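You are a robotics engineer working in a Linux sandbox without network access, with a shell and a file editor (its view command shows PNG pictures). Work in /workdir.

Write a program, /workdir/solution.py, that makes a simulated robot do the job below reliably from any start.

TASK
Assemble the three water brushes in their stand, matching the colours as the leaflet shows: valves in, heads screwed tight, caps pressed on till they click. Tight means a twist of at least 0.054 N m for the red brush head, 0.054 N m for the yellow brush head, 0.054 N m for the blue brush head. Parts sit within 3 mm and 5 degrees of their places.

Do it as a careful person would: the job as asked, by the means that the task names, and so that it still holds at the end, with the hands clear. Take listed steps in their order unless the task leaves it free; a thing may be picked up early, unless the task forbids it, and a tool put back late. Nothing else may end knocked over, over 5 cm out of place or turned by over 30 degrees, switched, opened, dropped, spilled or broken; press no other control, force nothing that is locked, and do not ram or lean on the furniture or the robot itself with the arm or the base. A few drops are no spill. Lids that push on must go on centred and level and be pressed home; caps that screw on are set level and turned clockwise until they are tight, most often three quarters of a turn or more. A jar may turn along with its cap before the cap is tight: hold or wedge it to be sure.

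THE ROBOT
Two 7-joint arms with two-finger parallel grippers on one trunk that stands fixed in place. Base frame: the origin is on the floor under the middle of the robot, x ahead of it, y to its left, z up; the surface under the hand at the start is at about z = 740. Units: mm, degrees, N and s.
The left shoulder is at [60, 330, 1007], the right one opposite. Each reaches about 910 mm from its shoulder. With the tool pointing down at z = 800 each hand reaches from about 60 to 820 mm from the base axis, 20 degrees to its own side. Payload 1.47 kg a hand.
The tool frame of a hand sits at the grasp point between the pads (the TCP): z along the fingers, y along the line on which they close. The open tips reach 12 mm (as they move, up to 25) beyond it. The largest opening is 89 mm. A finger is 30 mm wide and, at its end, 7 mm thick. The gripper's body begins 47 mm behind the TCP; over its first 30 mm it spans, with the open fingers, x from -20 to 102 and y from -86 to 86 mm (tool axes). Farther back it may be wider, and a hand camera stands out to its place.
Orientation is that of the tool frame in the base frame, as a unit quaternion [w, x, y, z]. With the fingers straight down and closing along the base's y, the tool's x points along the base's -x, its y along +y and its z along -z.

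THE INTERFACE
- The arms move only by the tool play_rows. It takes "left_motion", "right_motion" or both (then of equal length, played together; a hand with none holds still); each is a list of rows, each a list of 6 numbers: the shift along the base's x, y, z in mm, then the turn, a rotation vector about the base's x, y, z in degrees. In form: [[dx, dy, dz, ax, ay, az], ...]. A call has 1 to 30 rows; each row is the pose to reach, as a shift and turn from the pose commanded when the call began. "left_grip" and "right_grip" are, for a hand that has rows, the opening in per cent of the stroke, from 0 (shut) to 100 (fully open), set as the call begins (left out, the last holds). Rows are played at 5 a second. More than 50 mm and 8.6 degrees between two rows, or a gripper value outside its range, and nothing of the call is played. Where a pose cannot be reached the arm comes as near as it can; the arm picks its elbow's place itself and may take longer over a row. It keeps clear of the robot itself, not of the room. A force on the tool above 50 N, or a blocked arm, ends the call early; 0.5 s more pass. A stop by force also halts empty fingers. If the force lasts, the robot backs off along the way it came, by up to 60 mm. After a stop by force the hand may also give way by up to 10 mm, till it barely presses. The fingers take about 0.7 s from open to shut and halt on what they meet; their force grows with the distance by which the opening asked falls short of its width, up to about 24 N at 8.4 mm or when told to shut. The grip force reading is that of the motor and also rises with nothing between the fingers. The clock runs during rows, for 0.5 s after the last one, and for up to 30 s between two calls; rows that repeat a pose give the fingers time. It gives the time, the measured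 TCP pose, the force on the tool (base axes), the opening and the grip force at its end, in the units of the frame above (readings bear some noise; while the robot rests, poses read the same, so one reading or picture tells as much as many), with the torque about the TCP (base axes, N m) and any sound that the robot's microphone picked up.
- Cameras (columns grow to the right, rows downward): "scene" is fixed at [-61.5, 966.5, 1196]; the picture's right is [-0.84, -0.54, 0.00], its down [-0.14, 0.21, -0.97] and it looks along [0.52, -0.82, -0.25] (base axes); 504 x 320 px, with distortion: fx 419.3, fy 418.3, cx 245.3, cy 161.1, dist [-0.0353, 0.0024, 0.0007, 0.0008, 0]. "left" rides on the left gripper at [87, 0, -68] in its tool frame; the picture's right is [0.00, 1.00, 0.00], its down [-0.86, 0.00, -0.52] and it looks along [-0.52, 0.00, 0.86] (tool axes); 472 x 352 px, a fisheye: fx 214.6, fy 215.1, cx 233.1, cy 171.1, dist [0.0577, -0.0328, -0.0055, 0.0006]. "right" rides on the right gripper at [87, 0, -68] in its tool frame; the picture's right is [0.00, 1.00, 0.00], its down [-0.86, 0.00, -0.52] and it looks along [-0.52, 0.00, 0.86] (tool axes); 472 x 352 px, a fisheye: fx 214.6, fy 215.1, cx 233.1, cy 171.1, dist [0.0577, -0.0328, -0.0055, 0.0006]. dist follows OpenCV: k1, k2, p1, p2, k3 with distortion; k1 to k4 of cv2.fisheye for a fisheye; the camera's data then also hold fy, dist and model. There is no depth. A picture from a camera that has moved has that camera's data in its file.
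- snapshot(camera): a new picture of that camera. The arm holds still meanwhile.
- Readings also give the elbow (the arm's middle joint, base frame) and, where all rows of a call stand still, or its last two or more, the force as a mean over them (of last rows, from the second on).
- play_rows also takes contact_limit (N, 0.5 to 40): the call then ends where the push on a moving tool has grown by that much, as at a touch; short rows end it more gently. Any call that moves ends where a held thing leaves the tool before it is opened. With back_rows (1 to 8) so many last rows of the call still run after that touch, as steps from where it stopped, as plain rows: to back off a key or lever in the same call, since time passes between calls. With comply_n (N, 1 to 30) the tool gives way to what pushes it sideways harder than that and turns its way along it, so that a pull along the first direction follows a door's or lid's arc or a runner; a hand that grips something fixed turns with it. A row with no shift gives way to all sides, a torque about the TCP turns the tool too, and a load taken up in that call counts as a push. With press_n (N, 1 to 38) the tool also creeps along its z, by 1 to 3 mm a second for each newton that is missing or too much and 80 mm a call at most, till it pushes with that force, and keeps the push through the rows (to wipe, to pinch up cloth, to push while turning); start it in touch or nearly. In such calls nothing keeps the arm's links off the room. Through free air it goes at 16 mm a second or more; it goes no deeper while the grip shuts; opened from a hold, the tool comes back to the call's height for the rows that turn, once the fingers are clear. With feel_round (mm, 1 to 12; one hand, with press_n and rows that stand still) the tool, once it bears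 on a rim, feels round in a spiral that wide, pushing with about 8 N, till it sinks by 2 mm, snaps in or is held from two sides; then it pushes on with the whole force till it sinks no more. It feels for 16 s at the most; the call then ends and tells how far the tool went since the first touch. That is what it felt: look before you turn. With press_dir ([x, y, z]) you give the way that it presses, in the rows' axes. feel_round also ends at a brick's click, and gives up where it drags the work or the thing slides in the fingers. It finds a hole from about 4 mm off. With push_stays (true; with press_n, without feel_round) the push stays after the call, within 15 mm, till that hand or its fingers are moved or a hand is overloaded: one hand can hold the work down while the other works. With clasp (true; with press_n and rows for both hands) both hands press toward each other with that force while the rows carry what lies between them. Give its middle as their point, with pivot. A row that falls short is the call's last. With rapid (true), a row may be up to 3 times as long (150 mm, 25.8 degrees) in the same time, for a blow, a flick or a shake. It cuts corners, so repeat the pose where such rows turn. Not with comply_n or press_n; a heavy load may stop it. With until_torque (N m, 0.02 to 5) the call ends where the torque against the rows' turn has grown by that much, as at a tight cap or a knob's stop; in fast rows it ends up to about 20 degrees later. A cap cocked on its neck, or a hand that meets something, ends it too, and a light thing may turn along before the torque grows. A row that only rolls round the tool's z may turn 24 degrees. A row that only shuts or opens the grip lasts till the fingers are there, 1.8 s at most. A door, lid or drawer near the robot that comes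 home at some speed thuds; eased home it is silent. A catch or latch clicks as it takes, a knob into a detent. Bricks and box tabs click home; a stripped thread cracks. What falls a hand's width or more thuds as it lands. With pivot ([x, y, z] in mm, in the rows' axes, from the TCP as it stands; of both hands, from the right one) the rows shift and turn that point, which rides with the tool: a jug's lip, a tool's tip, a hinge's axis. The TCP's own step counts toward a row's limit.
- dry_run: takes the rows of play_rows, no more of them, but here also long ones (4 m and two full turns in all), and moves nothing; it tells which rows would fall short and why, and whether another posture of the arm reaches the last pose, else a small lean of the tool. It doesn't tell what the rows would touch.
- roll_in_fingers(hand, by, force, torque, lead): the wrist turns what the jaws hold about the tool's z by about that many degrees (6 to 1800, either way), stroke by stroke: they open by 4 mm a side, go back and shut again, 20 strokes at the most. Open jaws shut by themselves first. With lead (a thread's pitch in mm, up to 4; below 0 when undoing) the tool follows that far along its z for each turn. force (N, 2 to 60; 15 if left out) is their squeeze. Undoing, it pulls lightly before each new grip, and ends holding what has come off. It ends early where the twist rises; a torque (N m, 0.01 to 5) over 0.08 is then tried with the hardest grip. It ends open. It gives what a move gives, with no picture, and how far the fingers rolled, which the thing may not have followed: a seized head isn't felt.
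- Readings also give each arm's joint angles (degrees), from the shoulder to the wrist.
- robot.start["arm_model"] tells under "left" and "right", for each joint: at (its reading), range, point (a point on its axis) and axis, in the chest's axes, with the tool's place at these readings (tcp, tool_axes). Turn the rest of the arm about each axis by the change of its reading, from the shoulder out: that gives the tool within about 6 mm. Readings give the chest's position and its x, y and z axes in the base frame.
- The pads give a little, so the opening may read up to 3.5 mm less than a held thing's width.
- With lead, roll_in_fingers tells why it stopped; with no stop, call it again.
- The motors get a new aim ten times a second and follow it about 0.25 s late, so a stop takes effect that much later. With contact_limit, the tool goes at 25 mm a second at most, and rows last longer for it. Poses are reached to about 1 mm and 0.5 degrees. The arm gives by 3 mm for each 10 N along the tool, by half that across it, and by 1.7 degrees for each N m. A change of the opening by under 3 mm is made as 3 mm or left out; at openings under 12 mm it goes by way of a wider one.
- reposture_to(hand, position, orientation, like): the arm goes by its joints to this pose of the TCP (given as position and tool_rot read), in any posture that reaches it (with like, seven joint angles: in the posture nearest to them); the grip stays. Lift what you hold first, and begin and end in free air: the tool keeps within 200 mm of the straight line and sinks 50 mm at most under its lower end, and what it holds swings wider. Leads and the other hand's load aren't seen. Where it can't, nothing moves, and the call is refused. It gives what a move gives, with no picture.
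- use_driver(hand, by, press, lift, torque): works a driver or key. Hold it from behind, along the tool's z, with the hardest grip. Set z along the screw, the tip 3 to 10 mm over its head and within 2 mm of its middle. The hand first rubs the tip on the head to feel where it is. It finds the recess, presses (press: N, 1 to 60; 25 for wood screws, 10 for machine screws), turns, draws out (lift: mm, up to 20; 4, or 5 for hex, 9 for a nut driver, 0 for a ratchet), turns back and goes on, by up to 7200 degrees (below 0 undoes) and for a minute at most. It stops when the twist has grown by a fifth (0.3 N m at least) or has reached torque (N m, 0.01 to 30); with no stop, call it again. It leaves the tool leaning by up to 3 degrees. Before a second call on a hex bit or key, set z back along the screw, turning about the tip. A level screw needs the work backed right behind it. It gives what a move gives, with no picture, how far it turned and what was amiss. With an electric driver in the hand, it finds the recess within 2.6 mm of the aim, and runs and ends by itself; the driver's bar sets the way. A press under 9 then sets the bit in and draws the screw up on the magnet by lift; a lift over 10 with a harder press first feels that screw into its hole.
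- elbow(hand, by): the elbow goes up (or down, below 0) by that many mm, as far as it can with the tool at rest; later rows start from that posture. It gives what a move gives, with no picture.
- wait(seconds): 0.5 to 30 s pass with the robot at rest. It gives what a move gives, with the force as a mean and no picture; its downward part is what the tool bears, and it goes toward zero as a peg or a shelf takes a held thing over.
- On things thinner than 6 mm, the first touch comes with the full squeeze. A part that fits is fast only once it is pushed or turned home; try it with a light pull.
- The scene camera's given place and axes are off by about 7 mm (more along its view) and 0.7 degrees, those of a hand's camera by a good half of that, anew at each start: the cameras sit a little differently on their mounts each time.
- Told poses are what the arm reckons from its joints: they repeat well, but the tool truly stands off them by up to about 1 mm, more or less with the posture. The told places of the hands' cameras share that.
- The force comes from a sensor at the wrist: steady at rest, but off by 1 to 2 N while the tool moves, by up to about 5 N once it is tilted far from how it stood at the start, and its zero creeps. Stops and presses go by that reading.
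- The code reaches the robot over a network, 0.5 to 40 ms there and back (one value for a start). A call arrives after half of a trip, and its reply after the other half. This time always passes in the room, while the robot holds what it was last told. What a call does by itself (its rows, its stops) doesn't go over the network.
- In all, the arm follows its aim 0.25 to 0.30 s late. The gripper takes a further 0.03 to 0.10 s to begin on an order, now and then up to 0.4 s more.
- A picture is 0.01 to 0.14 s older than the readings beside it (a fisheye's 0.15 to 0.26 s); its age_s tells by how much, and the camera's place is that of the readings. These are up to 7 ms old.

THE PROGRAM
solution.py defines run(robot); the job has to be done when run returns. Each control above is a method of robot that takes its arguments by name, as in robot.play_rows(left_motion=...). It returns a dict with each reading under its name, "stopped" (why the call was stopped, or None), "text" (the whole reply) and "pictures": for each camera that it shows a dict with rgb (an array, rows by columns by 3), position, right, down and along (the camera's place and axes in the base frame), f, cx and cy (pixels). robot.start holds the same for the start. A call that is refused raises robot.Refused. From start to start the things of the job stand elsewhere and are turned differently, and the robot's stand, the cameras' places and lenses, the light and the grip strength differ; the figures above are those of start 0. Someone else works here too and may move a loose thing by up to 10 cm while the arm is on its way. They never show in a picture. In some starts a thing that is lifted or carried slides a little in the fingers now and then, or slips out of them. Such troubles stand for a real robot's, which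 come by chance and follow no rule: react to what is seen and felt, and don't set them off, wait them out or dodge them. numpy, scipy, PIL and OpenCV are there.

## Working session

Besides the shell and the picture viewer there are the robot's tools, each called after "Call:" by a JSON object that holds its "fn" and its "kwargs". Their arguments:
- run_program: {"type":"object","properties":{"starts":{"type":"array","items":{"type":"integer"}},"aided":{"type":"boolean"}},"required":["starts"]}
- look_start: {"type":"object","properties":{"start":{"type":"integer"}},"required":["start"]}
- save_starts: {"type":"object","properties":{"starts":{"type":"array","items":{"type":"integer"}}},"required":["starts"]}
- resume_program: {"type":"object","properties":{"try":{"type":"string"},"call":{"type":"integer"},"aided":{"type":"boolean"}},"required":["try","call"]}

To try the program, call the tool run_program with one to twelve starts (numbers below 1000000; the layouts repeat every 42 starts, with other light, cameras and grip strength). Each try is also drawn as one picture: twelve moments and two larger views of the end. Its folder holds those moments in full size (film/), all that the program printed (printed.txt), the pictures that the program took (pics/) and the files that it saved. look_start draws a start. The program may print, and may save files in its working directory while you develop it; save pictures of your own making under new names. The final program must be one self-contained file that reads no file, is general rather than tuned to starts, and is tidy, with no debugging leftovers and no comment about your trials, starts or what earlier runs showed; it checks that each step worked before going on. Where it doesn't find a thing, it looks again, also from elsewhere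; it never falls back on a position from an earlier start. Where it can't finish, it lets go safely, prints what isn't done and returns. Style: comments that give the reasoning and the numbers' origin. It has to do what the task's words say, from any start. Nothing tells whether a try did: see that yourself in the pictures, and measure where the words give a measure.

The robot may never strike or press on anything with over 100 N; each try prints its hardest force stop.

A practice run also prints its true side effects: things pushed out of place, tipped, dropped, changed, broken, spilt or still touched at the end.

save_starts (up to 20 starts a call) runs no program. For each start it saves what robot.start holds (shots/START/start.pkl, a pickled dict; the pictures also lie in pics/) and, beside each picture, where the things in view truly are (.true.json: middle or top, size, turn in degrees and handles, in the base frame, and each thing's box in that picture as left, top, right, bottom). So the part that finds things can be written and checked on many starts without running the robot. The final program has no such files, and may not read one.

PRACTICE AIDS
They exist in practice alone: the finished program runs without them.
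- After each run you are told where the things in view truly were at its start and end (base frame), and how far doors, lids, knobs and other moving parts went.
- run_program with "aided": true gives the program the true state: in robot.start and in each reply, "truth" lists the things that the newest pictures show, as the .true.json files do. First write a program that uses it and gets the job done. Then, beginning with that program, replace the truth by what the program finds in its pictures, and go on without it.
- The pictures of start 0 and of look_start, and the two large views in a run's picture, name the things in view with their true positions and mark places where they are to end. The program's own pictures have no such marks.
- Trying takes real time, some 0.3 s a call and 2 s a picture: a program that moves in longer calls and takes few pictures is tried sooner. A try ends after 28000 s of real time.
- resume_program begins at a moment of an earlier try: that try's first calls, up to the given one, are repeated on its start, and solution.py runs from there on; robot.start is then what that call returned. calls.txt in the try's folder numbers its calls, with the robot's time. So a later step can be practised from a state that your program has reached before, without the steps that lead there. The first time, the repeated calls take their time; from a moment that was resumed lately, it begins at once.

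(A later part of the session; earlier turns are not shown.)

View /workdir/v/a.png

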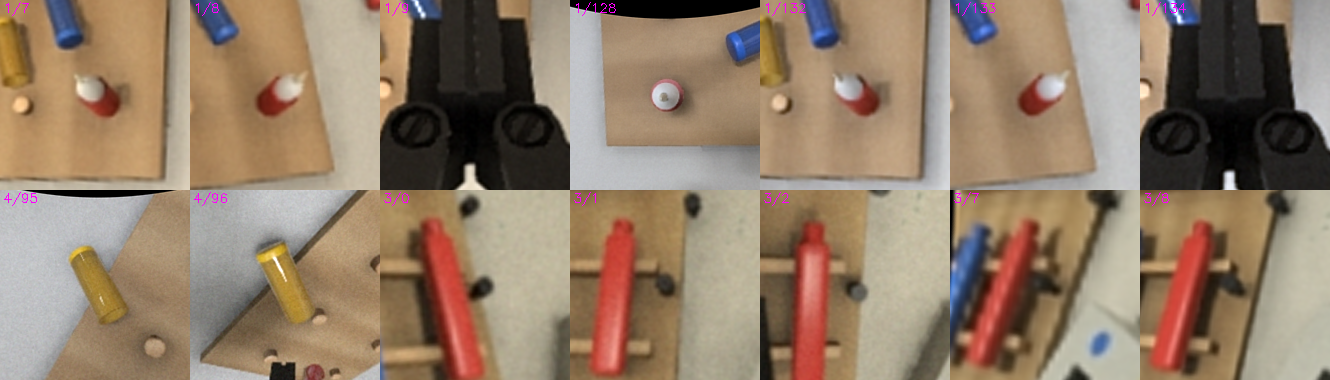

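```bash
cd /workdir && wc -l src/* exp/dbg.py && cat build.sh && cat src/a_base.py src/b_world.py src/c_arm.py
```

```text
   124 src/a_base.py
   159 src/b_world.py
   115 src/c_arm.py
   252 src/d_motion.py
   105 src/e_view.py
   100 src/f_fit.py
   186 src/g_find.py
   185 src/h_parts.py
   169 src/i_plan.py
    84 src/j_survey.py
   112 src/k_pick.py
    95 src/l_put.py
    77 src/m_fasten.py
   128 src/n_job.py
   109 exp/dbg.py
  2000 total
#!/bin/sh
# build.sh [extra files]: concatenates src and the extras into solution.py
cd /workdir && cat src/*.py "$@" > solution.py && python -m py_compile solution.py && wc -l solution.py
"""Assembles three water brushes in their stand, in the leaflet's order: barrels, valves, heads, caps.

Lengths are in mm and angles in degrees, in the base frame unless said otherwise.
"""
import copy
import functools
import itertools

import cv2
import numpy as np
from scipy.optimize import least_squares
from scipy.spatial.transform import Rotation

HANDS = ("left", "right")
COLOURS = ("red", "yellow", "blue")
X, Y, Z = np.eye(3)

# Sizes of the things, measured on rectified close-up pictures and by touch.
TABLE = 740.0
BOARD_TOP = TABLE + 9
STAND_SIZE = np.array([176.0, 72.0, 36.0])
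STAND_TOP = TABLE + STAND_SIZE[2]
SOCKET_SIZE = np.array([21.0, 16.0])
SOCKET_DEPTH = 28.0
SOCKET_PITCH = 56.0
DOT_OFFSET = 25.0          # from a socket to its coloured dot
DOT_RADIUS = 7.5
DOT_HEIGHT = 0.5           # the dots are stickers that stand a little proud
STAND_OFFSET = 4.0         # from the row of sockets to the stand's middle, toward the dots
LEAFLET_SIZE = np.array([420.0, 297.0])
LEAFLET_LEAN = 27.0

# The parts as convex pieces: a material ("own" is the part's colour) and (height, radius) pairs, counted from the end
# that goes down. The barrel's flat body is given apart; only its neck is round.
BARREL_BODY = np.array([20.0, 15.0, 90.5])
BORE_RADIUS = 4.2
SHAPES = {
    "barrel": [("own", [(90, 6.5), (102, 6.5)])],
    "valve": [("dark", [(0, 2.3), (1.8, 3.6), (10, 3.6)]), ("dark", [(10, 5.7), (19.3, 5.7), (20, 5)]), ("dark", [(20, 1.7), (22, 1.7)])],
    "head": [("own", [(0, 10), (26.5, 10)]), (None, [(26.5, 7.7), (36, 7.7), (44, 3.4)]), (None, [(44, 3.2), (48, 3.6), (60, 0.5)])],
    "cap": [("own", [(0, 9.5), (47.5, 9.6), (49, 8.6)])],
}
KINDS = list(SHAPES)
LENGTH = {kind: shape[-1][1][-1][0] for kind, shape in SHAPES.items()}
MIDDLE = {"barrel": 51.0, "valve": 13.0, "head": 13.25, "cap": 24.5}   # of the piece that shows the part's colour


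class Trouble(Exception):
    """A step did not work out; the caller looks again or gives up."""


def unit(v):
    v = np.asarray(v, float)
    return v / np.sqrt((v * v).sum(axis=-1, keepdims=True))


def turn(axis, degrees):
    return cv2.Rodrigues(np.radians(degrees) * np.asarray(axis, float))[0]


def turn_between(R_from, R_to):
    """The rotation vector, in degrees about the base's axes, that takes one orientation to the other."""
    return Rotation.from_matrix(R_to @ R_from.T).as_rotvec(degrees=True)


def heading(degrees):
    return turn(Z, degrees)[:, 0]


def heading_of(v):
    return float(np.degrees(np.arctan2(v[1], v[0])))


def angle(u, v):
    return float(np.degrees(np.arccos(np.clip(unit(u) @ unit(v), -1, 1))))


def frame(z, x_near):
    """Axes with the given z, and with x as near to x_near as it can be."""
    z = unit(z)
    x = unit(x_near - z * (x_near @ z))
    return np.column_stack([x, np.cross(z, x), z])


def grid(*ranges):
    return np.array(list(itertools.product(*ranges)), float)


class Pose:
    """A place p and axes R (as columns)."""

    def __init__(self, p, R):
        self.p, self.R = np.asarray(p, float), np.asarray(R, float)

    def __call__(self, local):
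        return np.asarray(local, float) @ self.R.T + self.p

    def __matmul__(self, other):
        return Pose(self(other.p), self.R @ other.R)

    def __add__(self, shift):
        return Pose(self.p + shift, self.R)

    def __sub__(self, shift):
        return Pose(self.p - shift, self.R)

    def local(self, points):
        return (np.asarray(points, float) - self.p) @ self.R

    def inverse(self):
        return Pose(-self.p @ self.R, self.R.T)

    def nudged(self, change):
        """Shifted by change[:3] and turned by change[3:] (degrees), both in its own axes."""
        return self @ Pose(change[:3], turn(change[3:], 1.0))

    def toward(self, other, share):
        return Pose(self.p + share * (other.p - self.p), turn(turn_between(self.R, other.R), share) @ self.R)

    @property
    def axis(self):
        return self.R[:, 2]


# ---------------------------------------------------------------- what stands on the table

class Solid:
    """A box, or a cylinder along its z, by its middle and half sizes."""

    def __init__(self, pose, half, round_=False):
        self.pose, self.half, self.round = pose, np.array(half, float), round_

    def distance(self, points):
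        """Below 0 for points inside."""
        x, y, z = np.abs(self.pose.R.T @ (points - self.pose.p).T)
        if self.round:
            x, y = np.sqrt(x * x + y * y), -np.inf
        x, y, z = x - self.half[0], y - self.half[1], z - self.half[2]
        outside = np.sqrt(np.maximum(x, 0) ** 2 + np.maximum(y, 0) ** 2 + np.maximum(z, 0) ** 2)
        return outside + np.minimum(np.maximum(np.maximum(x, y), z), 0)

    def blocks(self, points, eye):
        """Which points the solid, taken as a box, hides from the eye. Points on its near faces are not hidden."""
        start = self.pose.local(eye)
        way = self.pose.local(points) - start + 1e-9
        a, b = (-self.half - start) / way, (self.half - start) / way
        enter, leave = np.minimum(a, b).max(axis=1), np.maximum(a, b).min(axis=1)
        return (enter < leave) & (enter < 0.99) & (leave > 0)


def block(pose, middle, size, round_=False):
    return Solid(Pose(pose(middle), pose.R), np.array(size) / 2, round_)


def ring(radius, z=0.0, x=0.0, y=0.0):
    around = np.arange(24) * np.pi / 12
    return np.column_stack([x + radius * np.cos(around), y + radius * np.sin(around), np.full(24, z)])


def corners(middle, size):
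    return np.array(middle) + grid(*[(-0.5, 0.5)] * 3) * size


class Part:
    """A barrel, valve, head or cap. Its pose sits on the end that goes down, with z toward the other end."""

    def __init__(self, kind, colour, pose):
        self.kind, self.colour, self.pose = kind, colour, pose

    def __str__(self):
        return self.kind if self.kind == "valve" else f"{self.colour} {self.kind}"

    def at(self, pose):
        return Part(self.kind, self.colour, pose)

    @property
    def middle(self):
        """The middle of the piece that shows the part's colour."""
        return self.pose(MIDDLE[self.kind] * Z)

    def pieces(self):
        """Convex pieces, as (vertices in the part's axes, material)."""
        out = [(np.vstack([ring(radius, z) for z, radius in profile]), self.colour if material == "own" else material)
               for material, profile in SHAPES[self.kind]]
        if self.kind == "barrel":   # its long edges are rounded by 4.5 mm, its ends by 3 mm
            x, y, half = BARREL_BODY / 2 - [4.5, 4.5, 0]
            body = [ring(radius, half + end * (half - short), sx * x, sy * y)[::2]
                    for sx, sy, end in grid(*[(-1, 1)] * 3) for radius, short in ((4.5, 3), (3.6, 0.9), (1.5, 0))]
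            out.append((np.vstack(body), self.colour))
        return out

    def solids(self):
        out = []
        for _, profile in SHAPES[self.kind]:
            (bottom, _), (top, radius) = np.min(profile, axis=0), np.max(profile, axis=0)
            out.append(block(self.pose, [0, 0, (bottom + top) / 2], [2 * radius, 2 * radius, top - bottom], True))
        if self.kind == "barrel":
            out.append(block(self.pose, [0, 0, BARREL_BODY[2] / 2], BARREL_BODY))
        return out

    def balls(self):
        """Rows of (x, y, z, radius) that cover the part."""
        along = np.linspace(6, LENGTH[self.kind] - 6, 6)
        return np.column_stack([self.pose(np.outer(along, Z)), np.full(6, 7.0 if self.kind == "valve" else 11.0)])


class Board:
    """A parts board, by the middle of its top: it carries either two rails and a bar, or six pegs."""
    SIZE = 200.0
    RAILS = [((-60, 0, 6), (8, 168, 12)), ((-5, 0, 6), (8, 168, 12)), ((75, 0, 7), (24, 160, 14))]
    PEGS = [((x, y, 4), (12, 12, 8)) for x in (-50, 50) for y in (-61, 0, 61)]

    def __init__(self, pose, railed):
        self.pose, self.railed = pose, railed

    def pieces(self):
        tops = [corners(middle, size) for middle, size in self.RAILS] if self.railed else \
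            [np.vstack([ring(size[0] / 2, z, x, y) for z in (0, size[2])]) for (x, y, _), size in self.PEGS]
        plate = corners([0, 0, (TABLE - BOARD_TOP) / 2], [self.SIZE, self.SIZE, BOARD_TOP - TABLE])
        return [(plate, "wood")] + [(top, None) for top in tops]

    def solids(self):
        plate = block(self.pose, [0, 0, (TABLE - BOARD_TOP) / 2], [self.SIZE, self.SIZE, BOARD_TOP - TABLE])
        return [plate] + [block(self.pose, middle, size, not self.railed)
                          for middle, size in (self.RAILS if self.railed else self.PEGS)]


class World:
    """What the robot believes about the table."""

    def __init__(self):
        self.stand = None      # Pose on the middle socket's mouth: x toward the blue socket or the red, y toward the dots
        self.slots = {}        # colour -> x of its socket in the stand's axes
        self.leaflet = None    # Pose on the middle of its lower edge: y up the sheet, z out of its face
        self.boards = []
        self.clutter = []      # solids round things that are no part of the job
        self.loose = []        # parts on the table
        self.built = {colour: [] for colour in COLOURS}   # kinds in each socket, from the bottom up
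        self.fast = set()      # those of them, as (kind, colour), that are felt to be home
        self.mistaken = []     # places where something looked like a part from afar, but not from near

    def socket(self, colour):
        return Pose(self.stand([self.slots[colour], 0, 0]), self.stand.R)

    def seat(self, kind, colour):
        """Where a part sits when it is home."""
        above_floor = {"barrel": 0, "valve": 92, "head": 90, "cap": 117}[kind]
        return self.socket(colour) + Z * (above_floor - SOCKET_DEPTH)

    def brush_solids(self, but=None):
        out = []
        for colour, kinds in self.built.items():
            for kind in kinds if colour != but else ():
                # A head that is not yet screwed down stands up to 12 mm higher.
                for lift in (0, 12) if kind == "head" and (kind, colour) not in self.fast else (0,):
                    out += Part(kind, colour, self.seat(kind, colour) + Z * lift).solids()
        return out

    def fixtures(self):
        out = []
        if self.leaflet is not None:
            out.append(block(self.leaflet, [0, LEAFLET_SIZE[1] / 2, -40], [*LEAFLET_SIZE, 80]))
        if self.stand is not None:
            out.append(block(self.stand, [0, STAND_OFFSET, -STAND_SIZE[2] / 2], STAND_SIZE))
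        return out

    def solids(self, skip=(), skip_brush=None):
        things = [solid for thing in self.boards + self.loose if thing not in skip for solid in thing.solids()]
        return things + self.clutter + self.fixtures() + self.brush_solids(but=skip_brush)


def clearance(balls, solids, table=True):
    """The least gap between balls, as rows of (x, y, z, radius), and the solids or the table."""
    centres, radii = balls[:, :3], balls[:, 3]
    least = float((centres[:, 2] - radii).min() - TABLE) if table else 60.0
    low, high = (centres - radii[:, None]).min(axis=0), (centres + radii[:, None]).max(axis=0)
    for solid in solids:
        reach = np.abs(solid.pose.R) @ solid.half
        if np.maximum(low - solid.pose.p - reach, solid.pose.p - reach - high).max() < least:
            least = min(least, float((solid.distance(centres) - radii).min()))
    return least


# ---------------------------------------------------------------- the robot's shape and joints

STROKE = 88.8
FINGER_HALF_WIDTH = 15.0


def tip_depth(opening):
    """How far the fingertips reach beyond the TCP: they swing on 55 mm links, 12 mm when open and 25 at most."""
    return np.sqrt(55.0 ** 2 - (opening / 2 - 9) ** 2) - 30


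@functools.lru_cache
def finger_balls(opening):
    """Points on both fingers, in tool axes: 7 mm thick over the last 12 mm, and 13 mm thick behind that."""
    across = np.linspace(-FINGER_HALF_WIDTH, FINGER_HALF_WIDTH, 9)
    outline = [(0, 0), (3.5, 0), (7, 0), (0, 6), (7, 6), (0, 12), (7, 12), (13, 12), (0, 20), (13, 20),
               (0, 30), (13, 30), (0, 45), (13, 45)]
    return np.array([(x, side * (opening / 2 + out), tip_depth(opening) - back, 0)
                     for x in across for side in (-1, 1) for out, back in outline])


@functools.lru_cache
def palm_balls(opening):
    """The rest of the hand, as the other hand's camera shows it: knuckles, body, a box on its back, the camera."""
    tip = tip_depth(opening)
    balls = [(x, side * (opening / 2 + out), tip - back, 9) for side in (-1, 1)
             for x, out, back in ((0, 16, 52), (0, 28, 63), (0, 38, 70), (0, 46, 75), (-8, 7, 58), (8, 7, 58))]
    balls += [(x, y, -63, 14) for x in (-12, 12) for y in (-42, -21, 0, 21, 42)]
    balls += [(0, y, z, r) for y in (-26, 0, 26) for z, r in ((-85, 31), (-115, 36), (-150, 39))]
    balls += [(-46, y, z, 18) for y in (-9, 9) for z in (-100, -120)]
    balls += [(96, 0, -88, 24), (68, 0, -110, 12), (0, 0, -190, 56), (0, 0, -245, 48)]
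    return np.array(balls, float)


def finger_boxes(opening):
    """Corners of the convex pieces that hide part of the hand's own picture: tips, fingers, knuckles and links."""
    tip, half = tip_depth(opening), opening / 2
    spans = [((-15, 15), (half, half + 7), (tip - 12, tip)), ((-15, 15), (half, half + 13), (tip - 48, tip - 12)),
             ((-18, 18), (half, half + 19), (tip - 64, tip - 46)), ((-9, 9), (half, half + 34), (tip - 80, tip - 55)),
             ((-9, 9), (half, half + 58), (tip - 85, tip - 68))]
    return [grid(*span) * [1, side, 1] for span in spans for side in (-1, 1)]


def placed(balls, pose):
    return np.column_stack([pose(balls[:, :3]), balls[:, 3]])


class Arm:
    """Forward and inverse kinematics from the robot's own description of its joints."""

    def __init__(self, model, chest):
        self.at, self.range = np.array(model["at"]), np.array(model["range"])
        self.points, self.axes = np.array(model["point"]) + chest, unit(model["axis"])
        self.tool = Pose(np.array(model["tcp"]) + chest,
                         Rotation.from_matrix(np.array(model["tool_axes"]).T).as_matrix())

    def chain(self, joints):
        """The tool's pose, and each joint's point and axis."""
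        R, shift, points, axes = np.eye(3), np.zeros(3), np.empty((7, 3)), np.empty((7, 3))
        for i, change in enumerate(joints - self.at):
            points[i], axes[i] = R @ self.points[i] + shift, R @ self.axes[i]
            R = R @ turn(self.axes[i], change)
            shift = points[i] - R @ self.points[i]
        return Pose(shift, R) @ self.tool, points, axes

    def solve(self, pose, seed, margin=6.0):
        """Joints near the seed that reach the pose (damped least squares; 1 radian counts as 200 mm), or None."""
        joints, best = np.array(seed, float), np.inf
        for step in range(60):
            tool, points, axes = self.chain(joints)
            error = np.r_[pose.p - tool.p, 200 * cv2.Rodrigues(pose.R @ tool.R.T)[0].ravel()]
            size = np.linalg.norm(error)
            if size < 0.3:
                return joints
            if step % 8 == 7:
                if size > 0.9 * best:
                    break
                best = size
            J = np.vstack([np.cross(axes, tool.p - points).T, 200 * axes.T])
            change = J.T @ np.linalg.solve(J @ J.T + 150 * np.eye(6), error * min(1, 130 / size))
            joints = np.clip(joints + np.degrees(change), self.range[:, 0] + margin, self.range[:, 1] - margin)
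        return None

    def postures(self, pose, near):
        """Several ways to reach a pose: from the given joints, and from each way that the wrist can fold."""
        to_tool = pose.p - self.points[0]
        seeds = [near]
        for roll, bend in ((0, 60), (0, -40), (-85, 60), (85, 60), (-85, -50), (85, -50)):
            seed = np.array([heading_of(to_tool) * self.axes[0][2], 25, 0, 100, roll, bend, 0])
            tool, _, axes = self.chain(seed)
            seed[6] = np.degrees(np.arctan2(np.cross(tool.R[:, 0], pose.R[:, 0]) @ axes[6], tool.R[:, 0] @ pose.R[:, 0]))
            seeds.append(seed)
            if abs(seed[6]) > 120:
                seeds.append(np.r_[seed[:6], -np.sign(seed[6]) * 150])
        found = []
        for seed in seeds:
            joints = self.solve(pose, seed, margin=14)
            if joints is not None and all(np.abs(joints - other).max() > 15 for other in found):
                found.append(joints)
        return found

    def strain(self, joints):
        """A cost, in degrees of travel, of postures that leave little room: near a limit, stretched, or elbow low."""
        room = np.minimum(joints - self.range[:, 0], self.range[:, 1] - joints)
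        elbow_height = self.chain(joints)[1][3, 2] - self.points[0][2]
        return 4 * np.maximum(35 - room, 0).sum() + 6 * max(45 - joints[3], 0) + 2 * max(60 - elbow_height, 0)

    def balls(self, joints):
        """The links from the shoulder to the wrist. The forearm runs along the fifth axis, off the elbow's line."""
        _, points, axes = self.chain(joints)
        forearm = points[4] - axes[4] * ((points[4] - points[3]) @ axes[4])
        spans = ((points[1], points[3], 68, 5), (points[3], forearm, 62, 2), (forearm, points[4], 54, 8))
        return np.vstack([np.column_stack([np.linspace(a, b, n), np.full(n, r)]) for a, b, r, n in spans])
```

```bash
cd /workdir && cat src/d_motion.py
```

```text
# ---------------------------------------------------------------- moving

# The hand camera in tool axes as designed; each run measures how it really sits.
CAMERA = Pose([86.5, 0, -67.7], frame([-0.516, 0, 0.857], Y))
PARK_OUT = 520.0   # an idle hand waits this far to its own side, clear of everything the other one does


class Hand:
    """One arm with its gripper and camera."""

    def __init__(self, cell, name):
        self.cell, self.name = cell, name
        self.side = 1 if name == "left" else -1
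        start = cell.robot.start
        self.arm = Arm(start["arm_model"][name], np.array(start["chest position"]))
        self.mount = Pose(np.zeros(3), np.eye(3))   # the camera's true pose in its told pose
        self.bias = np.zeros(3)                     # from where the arm reckons it is to where it is
        self.white = np.ones(3)                     # the table's colour in this camera
        self.held = None                            # the part in the fingers, in tool axes
        self.asked = self.pose

    def read(self, what):
        return np.array(self.cell.reply[f"{self.name}_{what}"], float)

    @property
    def told_pose(self):
        w, x, y, z = self.read("tool_rot")
        return Pose(self.read("position"), Rotation.from_quat([x, y, z, w]).as_matrix())

    @property
    def pose(self):
        return self.told_pose + self.bias

    @property
    def joints(self):
        return self.read("joint angles")

    @property
    def opening(self):
        return float(self.read("width"))

    @property
    def other(self):
        return self.cell.hands[HANDS[self.name == "left"]]

    def tool_balls(self, opening=None):
        opening = self.opening if opening is None else opening
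        balls = [finger_balls(opening)[::5], palm_balls(opening)]
        return np.vstack(balls + ([self.held.balls()] if self.held else []))

    def room(self, joints, solids, tool_balls):
        """The least gap of the whole arm to the table's things, to the other arm and to its own hand."""
        links, tool = self.arm.balls(joints), placed(tool_balls, self.arm.chain(joints)[0])
        other = np.vstack([self.other.arm.balls(self.other.joints), placed(palm_balls(STROKE), self.other.pose)])
        mine = np.vstack([links, tool[tool[:, 3] > 12]])
        return min(clearance(np.vstack([links, tool]), solids), gap(mine, other) - 40,
                   gap(tool[::2], links[:6]))

    def posture(self, pose, solids, near=None, need=8.0, opening=None, tool_balls=None):
        """The cheapest clear posture for a pose as (cost, joints), or None."""
        near = self.joints if near is None else near
        balls = self.tool_balls(opening) if tool_balls is None else tool_balls
        found = [(travel(near, joints) + self.arm.strain(joints), joints) for joints in self.arm.postures(pose, near)]
        for cost, joints in sorted(found, key=lambda option: option[0]):
            if self.room(joints, solids, balls) >= need:
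                return cost, joints
        return None

    def route(self, goal, solids):
        """Postures to pass on the way to the goal: wherever the way is tight, it is lifted and drawn inward."""
        balls, way = self.tool_balls(), [self.joints, goal]
        ends = [self.room(joints, solids, balls) for joints in way]
        for _ in range(14):
            worst = (0.0, None, None)
            for i, (a, b) in enumerate(zip(way, way[1:])):
                count = int(np.abs(b - a).max() / 3) + 2
                for share in np.linspace(0, 1, count + 1)[1:-1]:
                    joints = a + share * (b - a)
                    # 30 mm of room on the way; near an end, no more than that end has, plus a little per degree.
                    need = min(30, *(room - 2 + 0.4 * np.abs(joints - end).max() for room, end in zip(ends, (way[0], goal))))
                    lack = need - self.room(joints, solids, balls)
                    if lack > worst[0]:
                        worst = (lack, i, joints)
            lack, i, joints = worst
            if i is None:
                return way
            tool = self.arm.chain(joints)[0]
            inward = unit(self.arm.points[0] + 330 * X + Y * self.side * 60 - tool.p) * [1, 1, 0]
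            options = [self.arm.solve(tool + (lack + 25) * step, joints) for step in (Z, Z + inward, 0.3 * Z + inward)]
            options = [option for option in options if option is not None]
            if not options:
                break
            way.insert(i + 1, max(options, key=lambda option: self.room(option, solids, balls)))
        raise Trouble(f"the {self.name} hand finds no clear way")

    def go(self, goal, pose=None):
        """Goes by the joints to a posture, round the things on the table."""
        solids = self.cell.world.solids()
        try:
            way = self.route(goal, solids)
        except Trouble:
            self.hops(self.route(self.home(), solids))
            way = self.route(goal, solids)
        self.hops(way, pose)

    def hops(self, way, last_pose=None):
        for joints in way[1:]:
            self.hop(joints, last_pose if joints is way[-1] else None)

    def hop(self, goal, pose=None, depth=0):
        """The robot refuses a swing that sags or bulges much; halves of the same swing do neither."""
        pose = pose or self.arm.chain(goal)[0]
        x, y, z, w = Rotation.from_matrix(pose.R).as_quat().tolist()
        try:
            self.cell.call("reposture_to", hand=self.name, position=(pose.p - self.bias).tolist(), orientation=[w, x, y, z],
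                           like=goal.tolist())
            self.asked = pose
        except self.cell.robot.Refused:
            if depth == 3:
                self.glide(pose)
            else:
                self.hop((self.joints + goal) / 2, None, depth + 1)
                self.hop(goal, pose, depth + 1)
        if np.linalg.norm(self.pose.p - pose.p) > 12:
            raise Trouble(f"the {self.name} hand was held up on its way")

    def home(self, out=330.0):
        """A posture high over the table's near edge, fingers down and forward."""
        pose = Pose([430, self.side * out, 1030], frame(-Z + 0.4 * X, X))
        return self.arm.solve(pose, [0, -10, 0, 120, 0, 50, 0])

    def park(self):
        if self.pose.p[1] * self.side < PARK_OUT - 30:
            self.go(self.home(PARK_OUT))

    def rows(self, rows, opening=None, **options):
        """Plays rows and tells why they stopped, or None."""
        options[f"{self.name}_motion"] = np.asarray(rows, float).tolist()
        if opening is not None:
            options[f"{self.name}_grip"] = float(np.clip(100 * opening / STROKE, 0, 100))
        return self.cell.call("play_rows", **options)["stopped"]

    @property
    def aim(self):
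        """The pose that rows count from. It is the one last asked for, which the arm misses by some 0.5 mm, anew
        for each pose; where the arm is far from that, it was stopped and counts from where it is."""
        now = self.pose
        on_course = np.linalg.norm(self.asked.p - now.p) < 1.8 and np.linalg.norm(turn_between(self.asked.R, now.R)) < 1.5
        return self.asked if on_course else now

    def glide(self, pose, step=35.0, **options):
        """A straight move. Tells why it stopped, or None."""
        while True:
            start = self.aim
            move = np.r_[pose.p - start.p, turn_between(start.R, pose.R)]
            count = int(max(np.linalg.norm(move[:3]) / step, np.linalg.norm(move[3:]) / 8)) + 1
            stopped = self.rows([move * (i + 1) / count for i in range(count)][:30], **options)
            # After a touch the robot counts from the line, as far along as the tool got.
            share = (self.pose.p - start.p) @ move[:3] / (move[:3] @ move[:3] + 1e-6) if stopped else min(30 / count, 1)
            self.asked = start.toward(pose, share)
            if stopped or count <= 30:
                return stopped

    def spin(self, middle, to, step=22.0, **options):
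        """Rolls an upright tool to so many degrees clockwise from the middle pose. Tells why it stopped, or None."""
        by = to + turn_between(middle.R, self.aim.R)[2]
        count = int(abs(by) / step) + 1
        self.asked = middle.nudged([0, 0, 0, 0, 0, to])
        # The last row comes twice, since the wrist lags behind.
        return self.rows([[0, 0, 0, 0, 0, -by * min(i + 1, count) / count] for i in range(count + 1)], **options)

    def grip(self, opening):
        self.rows(np.zeros((1, 6)), opening)

    def reach(self, pose, solids=None):
        """Goes to a pose by whatever way is clear."""
        found = self.posture(pose, self.cell.world.solids() if solids is None else solids, need=3)
        if found is None:
            raise Trouble(f"the {self.name} hand can't reach its place")
        self.go(found[1], pose)

    def picture(self):
        """A picture is up to 0.26 s older than the readings, so the arm rests for it first. Every picture also shows
        how a held part sits by now."""
        self.cell.call("wait", seconds=0.5)
        view = View(self.cell.robot.snapshot(camera=self.name)["pictures"][self.name], self)
        if holding(self):
            self.held = sight_held(self.held, view)
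            view.cover([(view.tool @ self.held.pose)(vertices) for vertices, _ in self.held.pieces()])
        return view

    def viewpoint(self, target, eyes):
        """The cheapest clear (joints, pose) that has the target in sight from one of the given camera places."""
        solids, now, balls = self.cell.world.solids(), self.pose, self.tool_balls()
        options = []
        for rank, eye in enumerate(eyes):
            ray, cost = unit(target - eye), 30 * rank + self.cell.whim(120)
            # The fingers hide the picture's lower third, so the target goes in its middle or up to 26 degrees higher.
            for roll, high in itertools.product(range(0, 360, 30), (0, 13, 26)):
                R = frame(ray, X + 0.01 * Y) @ turn(Z, roll) @ turn(X, -high)
                pose = Pose(eye, R) @ CAMERA.inverse()
                if pose.axis[2] < -0.4 and clearance(placed(balls, pose), solids) >= 15:
                    outward = unit((pose.p - self.arm.points[0]) * [1, 1, 0])
                    awkward = angle(pose.axis, 0.3 * outward - Z) + 0.15 * angle(pose.R[:, 0], outward)
                    options.append((cost + awkward + 0.5 * np.linalg.norm(turn_between(now.R, pose.R)), pose))
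        for _, pose in sorted(options, key=lambda option: option[0])[:25]:
            found = self.posture(pose, solids, need=15)
            if found:
                return found[1], pose
        return None

    def look(self, target, eyes):
        found = self.viewpoint(target, eyes)
        if found is None:
            raise Trouble(f"the {self.name} hand finds no place to look from")
        self.go(*found)
        return self.picture()


def gap(balls, others):
    apart = np.linalg.norm(balls[:, None, :3] - others[None, :, :3], axis=2)
    return float((apart - balls[:, None, 3] - others[None, :, 3]).min())


def travel(a, b):
    """The cost of going between two postures; the last joint only spins the hand, so it counts less."""
    return float(np.linalg.norm((a - b) * [1, 1, 1, 1, 1, 1, 0.6]))


class Cell:
    """The robot, its latest readings and its picture of the table."""

    def __init__(self, robot):
        self.robot, self.reply, self.world = robot, robot.start, World()
        self.hands = {name: Hand(self, name) for name in HANDS}
        self.clicks = 0     # heard so far
        self.setbacks = 0   # since the last part went home
        self.chance = np.random.default_rng(0)

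    def call(self, what, **arguments):
        self.reply = getattr(self.robot, what)(**arguments)
        self.clicks += any(line.startswith("heard") and ("snap" in line or "click" in line) for line in self.reply["text"].splitlines())
        return self.reply

    def whim(self, size):
        """A random cost that comes in after a setback, so that the same choice isn't made over and over."""
        return self.chance.uniform(0, size) * min(self.setbacks / 2, 1)

    def nearest_first(self, point):
        return sorted(self.hands.values(), key=lambda hand: -hand.side * point[1])
```

```bash
cd /workdir && cat src/e_view.py src/f_fit.py
```

```text
# ---------------------------------------------------------------- pictures

HUES = {"red": 0, "yellow": 46, "blue": 221}


def ramp(value, zero, one):
    return np.clip((value - zero) / (one - zero), 0, 1)


def sample(image, pixels):
    """The image at fractional pixels, given in an array of any shape."""
    flat = np.asarray(pixels, np.float32).reshape(1, -1, 2)
    values = [cv2.remap(image, flat[:, at:at + 32000], None, cv2.INTER_LINEAR, borderMode=cv2.BORDER_REPLICATE)
              for at in range(0, flat.shape[1], 32000)]   # OpenCV limits a map's sides
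    return np.hstack(values).reshape(np.shape(pixels)[:-1] + image.shape[2:])


class View:
    """A picture of a hand's fisheye camera, with the place that it was taken from."""

    def __init__(self, picture, hand):
        self.hand, self.told_tool, self.opening = hand, hand.told_pose, hand.opening
        axes = np.column_stack([picture["right"], picture["down"], picture["along"]])
        # The camera's place is reckoned from the tool's, so that what is seen and where the tool goes agree.
        self.told = Pose(self.told_tool(CAMERA.p), Rotation.from_matrix(axes).as_matrix())
        self.focal, self.centre = np.array([picture["f"], picture["fy"]]), np.array([picture["cx"], picture["cy"]])
        self.lens = picture["dist"]
        self.rgb, self.maps, self.covers = picture["rgb"], {}, []

    @property
    def pose(self):
        return Pose(self.told(self.hand.mount.p) + self.hand.bias, self.told.R @ self.hand.mount.R)

    @property
    def tool(self):
        return self.told_tool + self.hand.bias

    def project(self, points, pose=None):
        x, y, z = (pose or self.pose).local(np.reshape(points, (-1, 3))).T
        out = np.sqrt(x * x + y * y) + 1e-9
        off_axis = np.minimum(np.arctan2(out, z), 1.4)
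        t, (k1, k2, k3, k4) = off_axis * off_axis, self.lens
        stretch = off_axis * (1 + t * (k1 + t * (k2 + t * (k3 + t * k4)))) / out
        pixels = np.array([x * stretch * self.focal[0] + self.centre[0], y * stretch * self.focal[1] + self.centre[1]]).T
        return pixels.reshape(np.shape(points)[:-1] + (2,))

    def scale(self, point):
        """Pixels per mm at a point."""
        return self.focal[0] / np.linalg.norm(point - self.pose.p)

    def map(self, name):
        if name not in self.maps:
            self.maps[name] = self.make_map(name).astype(np.float32)
        return self.maps[name]

    def at(self, name, points):
        return sample(self.map(name), self.project(points))

    def make_map(self, name):
        """How much each pixel is like a material, from 0 to 1. With the table taken as neutral, the plastics have
        a saturation of 0.5 to 0.8; the wood has hue 33 and saturation 0.35."""
        if name == "rgb":
            return self.rgb / self.hand.white
        if name == "free":
            return self.free_pixels()
        hue, saturation, value = cv2.split(cv2.cvtColor(cv2.GaussianBlur(self.map("rgb"), (0, 0), 0.6), cv2.COLOR_RGB2HSV))
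        saturation = saturation * value / (value + 6)   # the hue of nearly black pixels is only grain
        if name in HUES:
            off = np.abs((hue - HUES[name] + 180) % 360 - 180)
            strength = ramp(saturation + 0.014 * np.minimum(hue - 40, 12), 0.42, 0.58) if name == "yellow" \
                else ramp(saturation, 0.18, 0.45)
            # Closing fills the glint that runs along a round part.
            return cv2.morphologyEx(ramp(off, 24, 12) * strength, cv2.MORPH_CLOSE, np.ones((3, 3), np.uint8))
        if name == "wood":
            return ramp(np.abs(hue - 31), 16, 8) * ramp(saturation, 0.1, 0.26)
        if name == "colourful":
            return ramp(saturation, 0.12, 0.35)
        if name == "dark":   # not bounded, so that it still tells black from the deep shadow at its foot
            return -1.5 * np.log(value + 4) - 1.5 * np.minimum(saturation, 0.3)
        # The black valves are darker or greyer than whatever is round them, in light and in shadow alike.
        blackness = -np.log(value + 4) - 2.5 * np.minimum(saturation, 0.3)
        size = int(np.clip(26 * self.focal[0] / max(self.told.p[2] - BOARD_TOP, 1), 15, 45))
        standing_out = cv2.morphologyEx(blackness, cv2.MORPH_TOPHAT, np.ones((size, size), np.uint8))
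        blackest = cv2.dilate(cv2.blur(standing_out * self.map("free"), (3, 3)), np.ones((size // 2, size // 2), np.uint8))
        black = ramp(standing_out - np.clip(blackest - 0.8, 0, 0.6), 0.15, 0.65) * ramp(saturation, 0.3, 0.16) \
            * ramp(value / np.percentile(value, 85), 0.8, 0.55)
        # Blue blurred into wood looks grey too.
        return black * (1 - cv2.dilate(self.map("blue"), np.ones((5, 5), np.uint8)))

    def cover(self, pieces):
        """From now on these convex pieces count as being in the way, like the hand."""
        self.covers += pieces
        self.maps.pop("free", None)

    def free_pixels(self):
        """1 inside the lens's circle wherever the hand itself is not in the way."""
        height, width = self.rgb.shape[:2]
        u, v = np.meshgrid(np.arange(width), np.arange(height))
        free = (np.hypot(u - self.centre[0], v - self.centre[1]) < 1.05 * self.focal[0]).astype(np.uint8)
        free[:2], free[int(self.centre[1] + 0.62 * self.focal[1]):] = 0, 0
        for vertices in [*map(self.tool, finger_boxes(self.opening)), *self.covers]:
            cv2.fillConvexPoly(free, cv2.convexHull(self.project(vertices).round().astype(np.int32)), 0)
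        return cv2.erode(free, np.ones((3, 3), np.uint8))


# ---------------------------------------------------------------- laying a known shape over its edges in pictures

def outline(pieces, pose, view):
    """The visible outline of convex pieces stacked along z: points in their axes, outward normals, and materials."""
    eye = pose.local(view.pose.p)
    axes = frame(np.mean([vertices.mean(axis=0) for vertices, _ in pieces], axis=0) - eye, unit([1, 0.37, 0.11]))

    def flat(points):   # as a pinhole camera that looks straight at the thing would see it
        v = (points - eye) @ axes
        return v[:, :2] / v[:, 2:]

    loops = [vertices[cv2.convexHull(flat(vertices).astype(np.float32), returnPoints=False).ravel()] for vertices, _ in pieces]
    loops = [np.vstack([loop, loop[:1]]) for loop in loops]
    depth = [np.abs(vertices[:, 2].mean() - eye[2]) for vertices, _ in pieces]
    points, normals, materials = [], [], []
    for i, loop in enumerate(loops):
        along = np.r_[0, np.cumsum(np.linalg.norm(np.diff(view.project(pose(loop)), axis=0), axis=1))]
        steps = np.arange(0.5, along[-1], 2.0)
        here, ahead = (np.column_stack([np.interp(s, along, loop[:, k]) for k in range(3)]) for s in (steps, steps + 0.4))
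        for j, other in enumerate(loops):
            if j != i and (depth[j] < depth[i] or pieces[j][1] == pieces[i][1]):
                rim = flat(other)
                outward = unit(np.diff(rim, axis=0) + 1e-12)[:, ::-1] * [1, -1]
                shown = ((flat(here)[:, None] - rim[:-1]) * outward).sum(axis=2).max(axis=1) > 0.5 / view.focal[0]
                here, ahead = here[shown], ahead[shown]
        points.append(here)
        normals.append(unit(view.project(pose(ahead)) - view.project(pose(here)) + 1e-9)[:, ::-1] * [1, -1])
        materials += [pieces[i][1]] * len(here)
    return np.vstack(points), np.vstack(normals), np.array(materials, object)


def edges(view, pixels, normals, materials, reach):
    """Along each normal, the offset of the nearest strong edge that has the material inside, and how clear it is."""
    steps = np.arange(-reach - 2, reach + 2.1, 0.5)
    lines = pixels[:, None] + steps[:, None] * normals[:, None]
    rgb = sample(view.map("rgb"), lines)
    slope = np.zeros(lines.shape[:2])
    slope[:, 1:-1] = np.linalg.norm(rgb[:, 2:] - rgb[:, :-2], axis=2) / (rgb.mean(axis=(1, 2))[:, None] + 25)
    right_way = np.full_like(slope, 0.4)
    for material in set(materials) - {None}:
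        likeness = sample(view.map(material), lines[materials == material])
        right_way[materials == material, 4:-4] = np.clip(likeness[:, :-8] - likeness[:, 8:], 0.02, 1)
    merit = np.sqrt(slope) * right_way * np.exp(-0.7 * (steps / reach) ** 2)
    merit[:, 1:-1] *= (slope[:, 1:-1] >= slope[:, 2:]) & (slope[:, 1:-1] >= slope[:, :-2])
    rows, best = np.arange(len(pixels)), merit[:, 4:-4].argmax(axis=1) + 4
    before, peak, after = (slope[rows, best + k] for k in (-1, 0, 1))
    offset = steps[best] + 0.25 * np.clip((before - after) / (before - 2 * peak + after - 1e-9), -2, 2)
    return offset, ramp(peak, 0.04, 0.14) * right_way[rows, best] * (merit[rows, best] > 0)


def shows(view, points, solids):
    """Which points are hidden neither by the hand nor by the given solids."""
    shown = view.at("free", points) > 0.99
    for solid in solids:
        shown &= ~solid.blocks(points, view.pose.p)
    return shown


def fit(pieces, pose, views, slack, pivot=np.zeros(3), reach=5.0, solids=(), masked=True):
    """Moves a shape until its outline lies on edges in all views. Slack tells how far (one sigma: mm along, then
    degrees about, its own axes) the given pose may be off at the pivot; reach is the first search's, in pixels.
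    Returns the pose, and the share of the outline that then has an edge."""
    def moved(change):
        R = turn(change[3:], 1.0)
        return pose @ Pose(pivot + change[:3] - R @ pivot, R)

    change, slack, support = np.zeros(6), np.maximum(slack, 1e-3), 0.0
    for radius in np.round(2 * np.geomspace(reach, 1.5, int(np.log2(reach) * 2))) / 2:
        now = moved(change)
        slopes, offsets, clear = [np.zeros((0, 6))], [[]], [[]]
        for view in views:
            points, normals, materials = outline(pieces, now, view)
            keep = shows(view, now(points), solids) if masked and len(points) else np.ones(len(points), bool)
            if keep.any():
                points, normals = points[keep], normals[keep]
                pixels, *shifted = view.project(now(points) + np.vstack([np.zeros(3), 0.1 * pose.R.T])[:, None])
                offset, clearness = edges(view, pixels, normals, materials[keep], radius)
                per_mm = ((shifted - pixels) * normals).sum(axis=2).T / 0.1
                slopes.append(np.hstack([per_mm, np.radians(np.cross((now(points) - now(pivot)) @ pose.R, per_mm))]))
                offsets.append(offset)
                clear.append(clearness)
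        J, offsets, clear = np.vstack(slopes), np.concatenate(offsets), np.concatenate(clear)
        if not len(offsets):
            break
        step = np.zeros(6)
        for width in (radius, radius / 2, radius / 3):   # reweighting lets go of edges that belong to other things
            weights = clear / (1 + ((offsets - J @ step) / width) ** 2) ** 2
            step = np.linalg.solve((J.T * weights) @ J + np.diag(slack ** -2), (J.T * weights) @ offsets - change / slack ** 2)
        change = change + step
        support = float((ramp(clear, 0, 0.35) * ramp(np.abs(offsets - J @ step), 1.4, 0.6)).mean())
    return moved(change), support


def best_fit(pieces, poses, *arguments):
    """A fit from each of several first guesses; a later guess has to be clearly better than the first."""
    fits = [fit(pieces, pose, *arguments) for pose in poses]
    best = max(fits, key=lambda result: result[1])
    return best if best[1] > fits[0][1] + 0.04 else fits[0]
```

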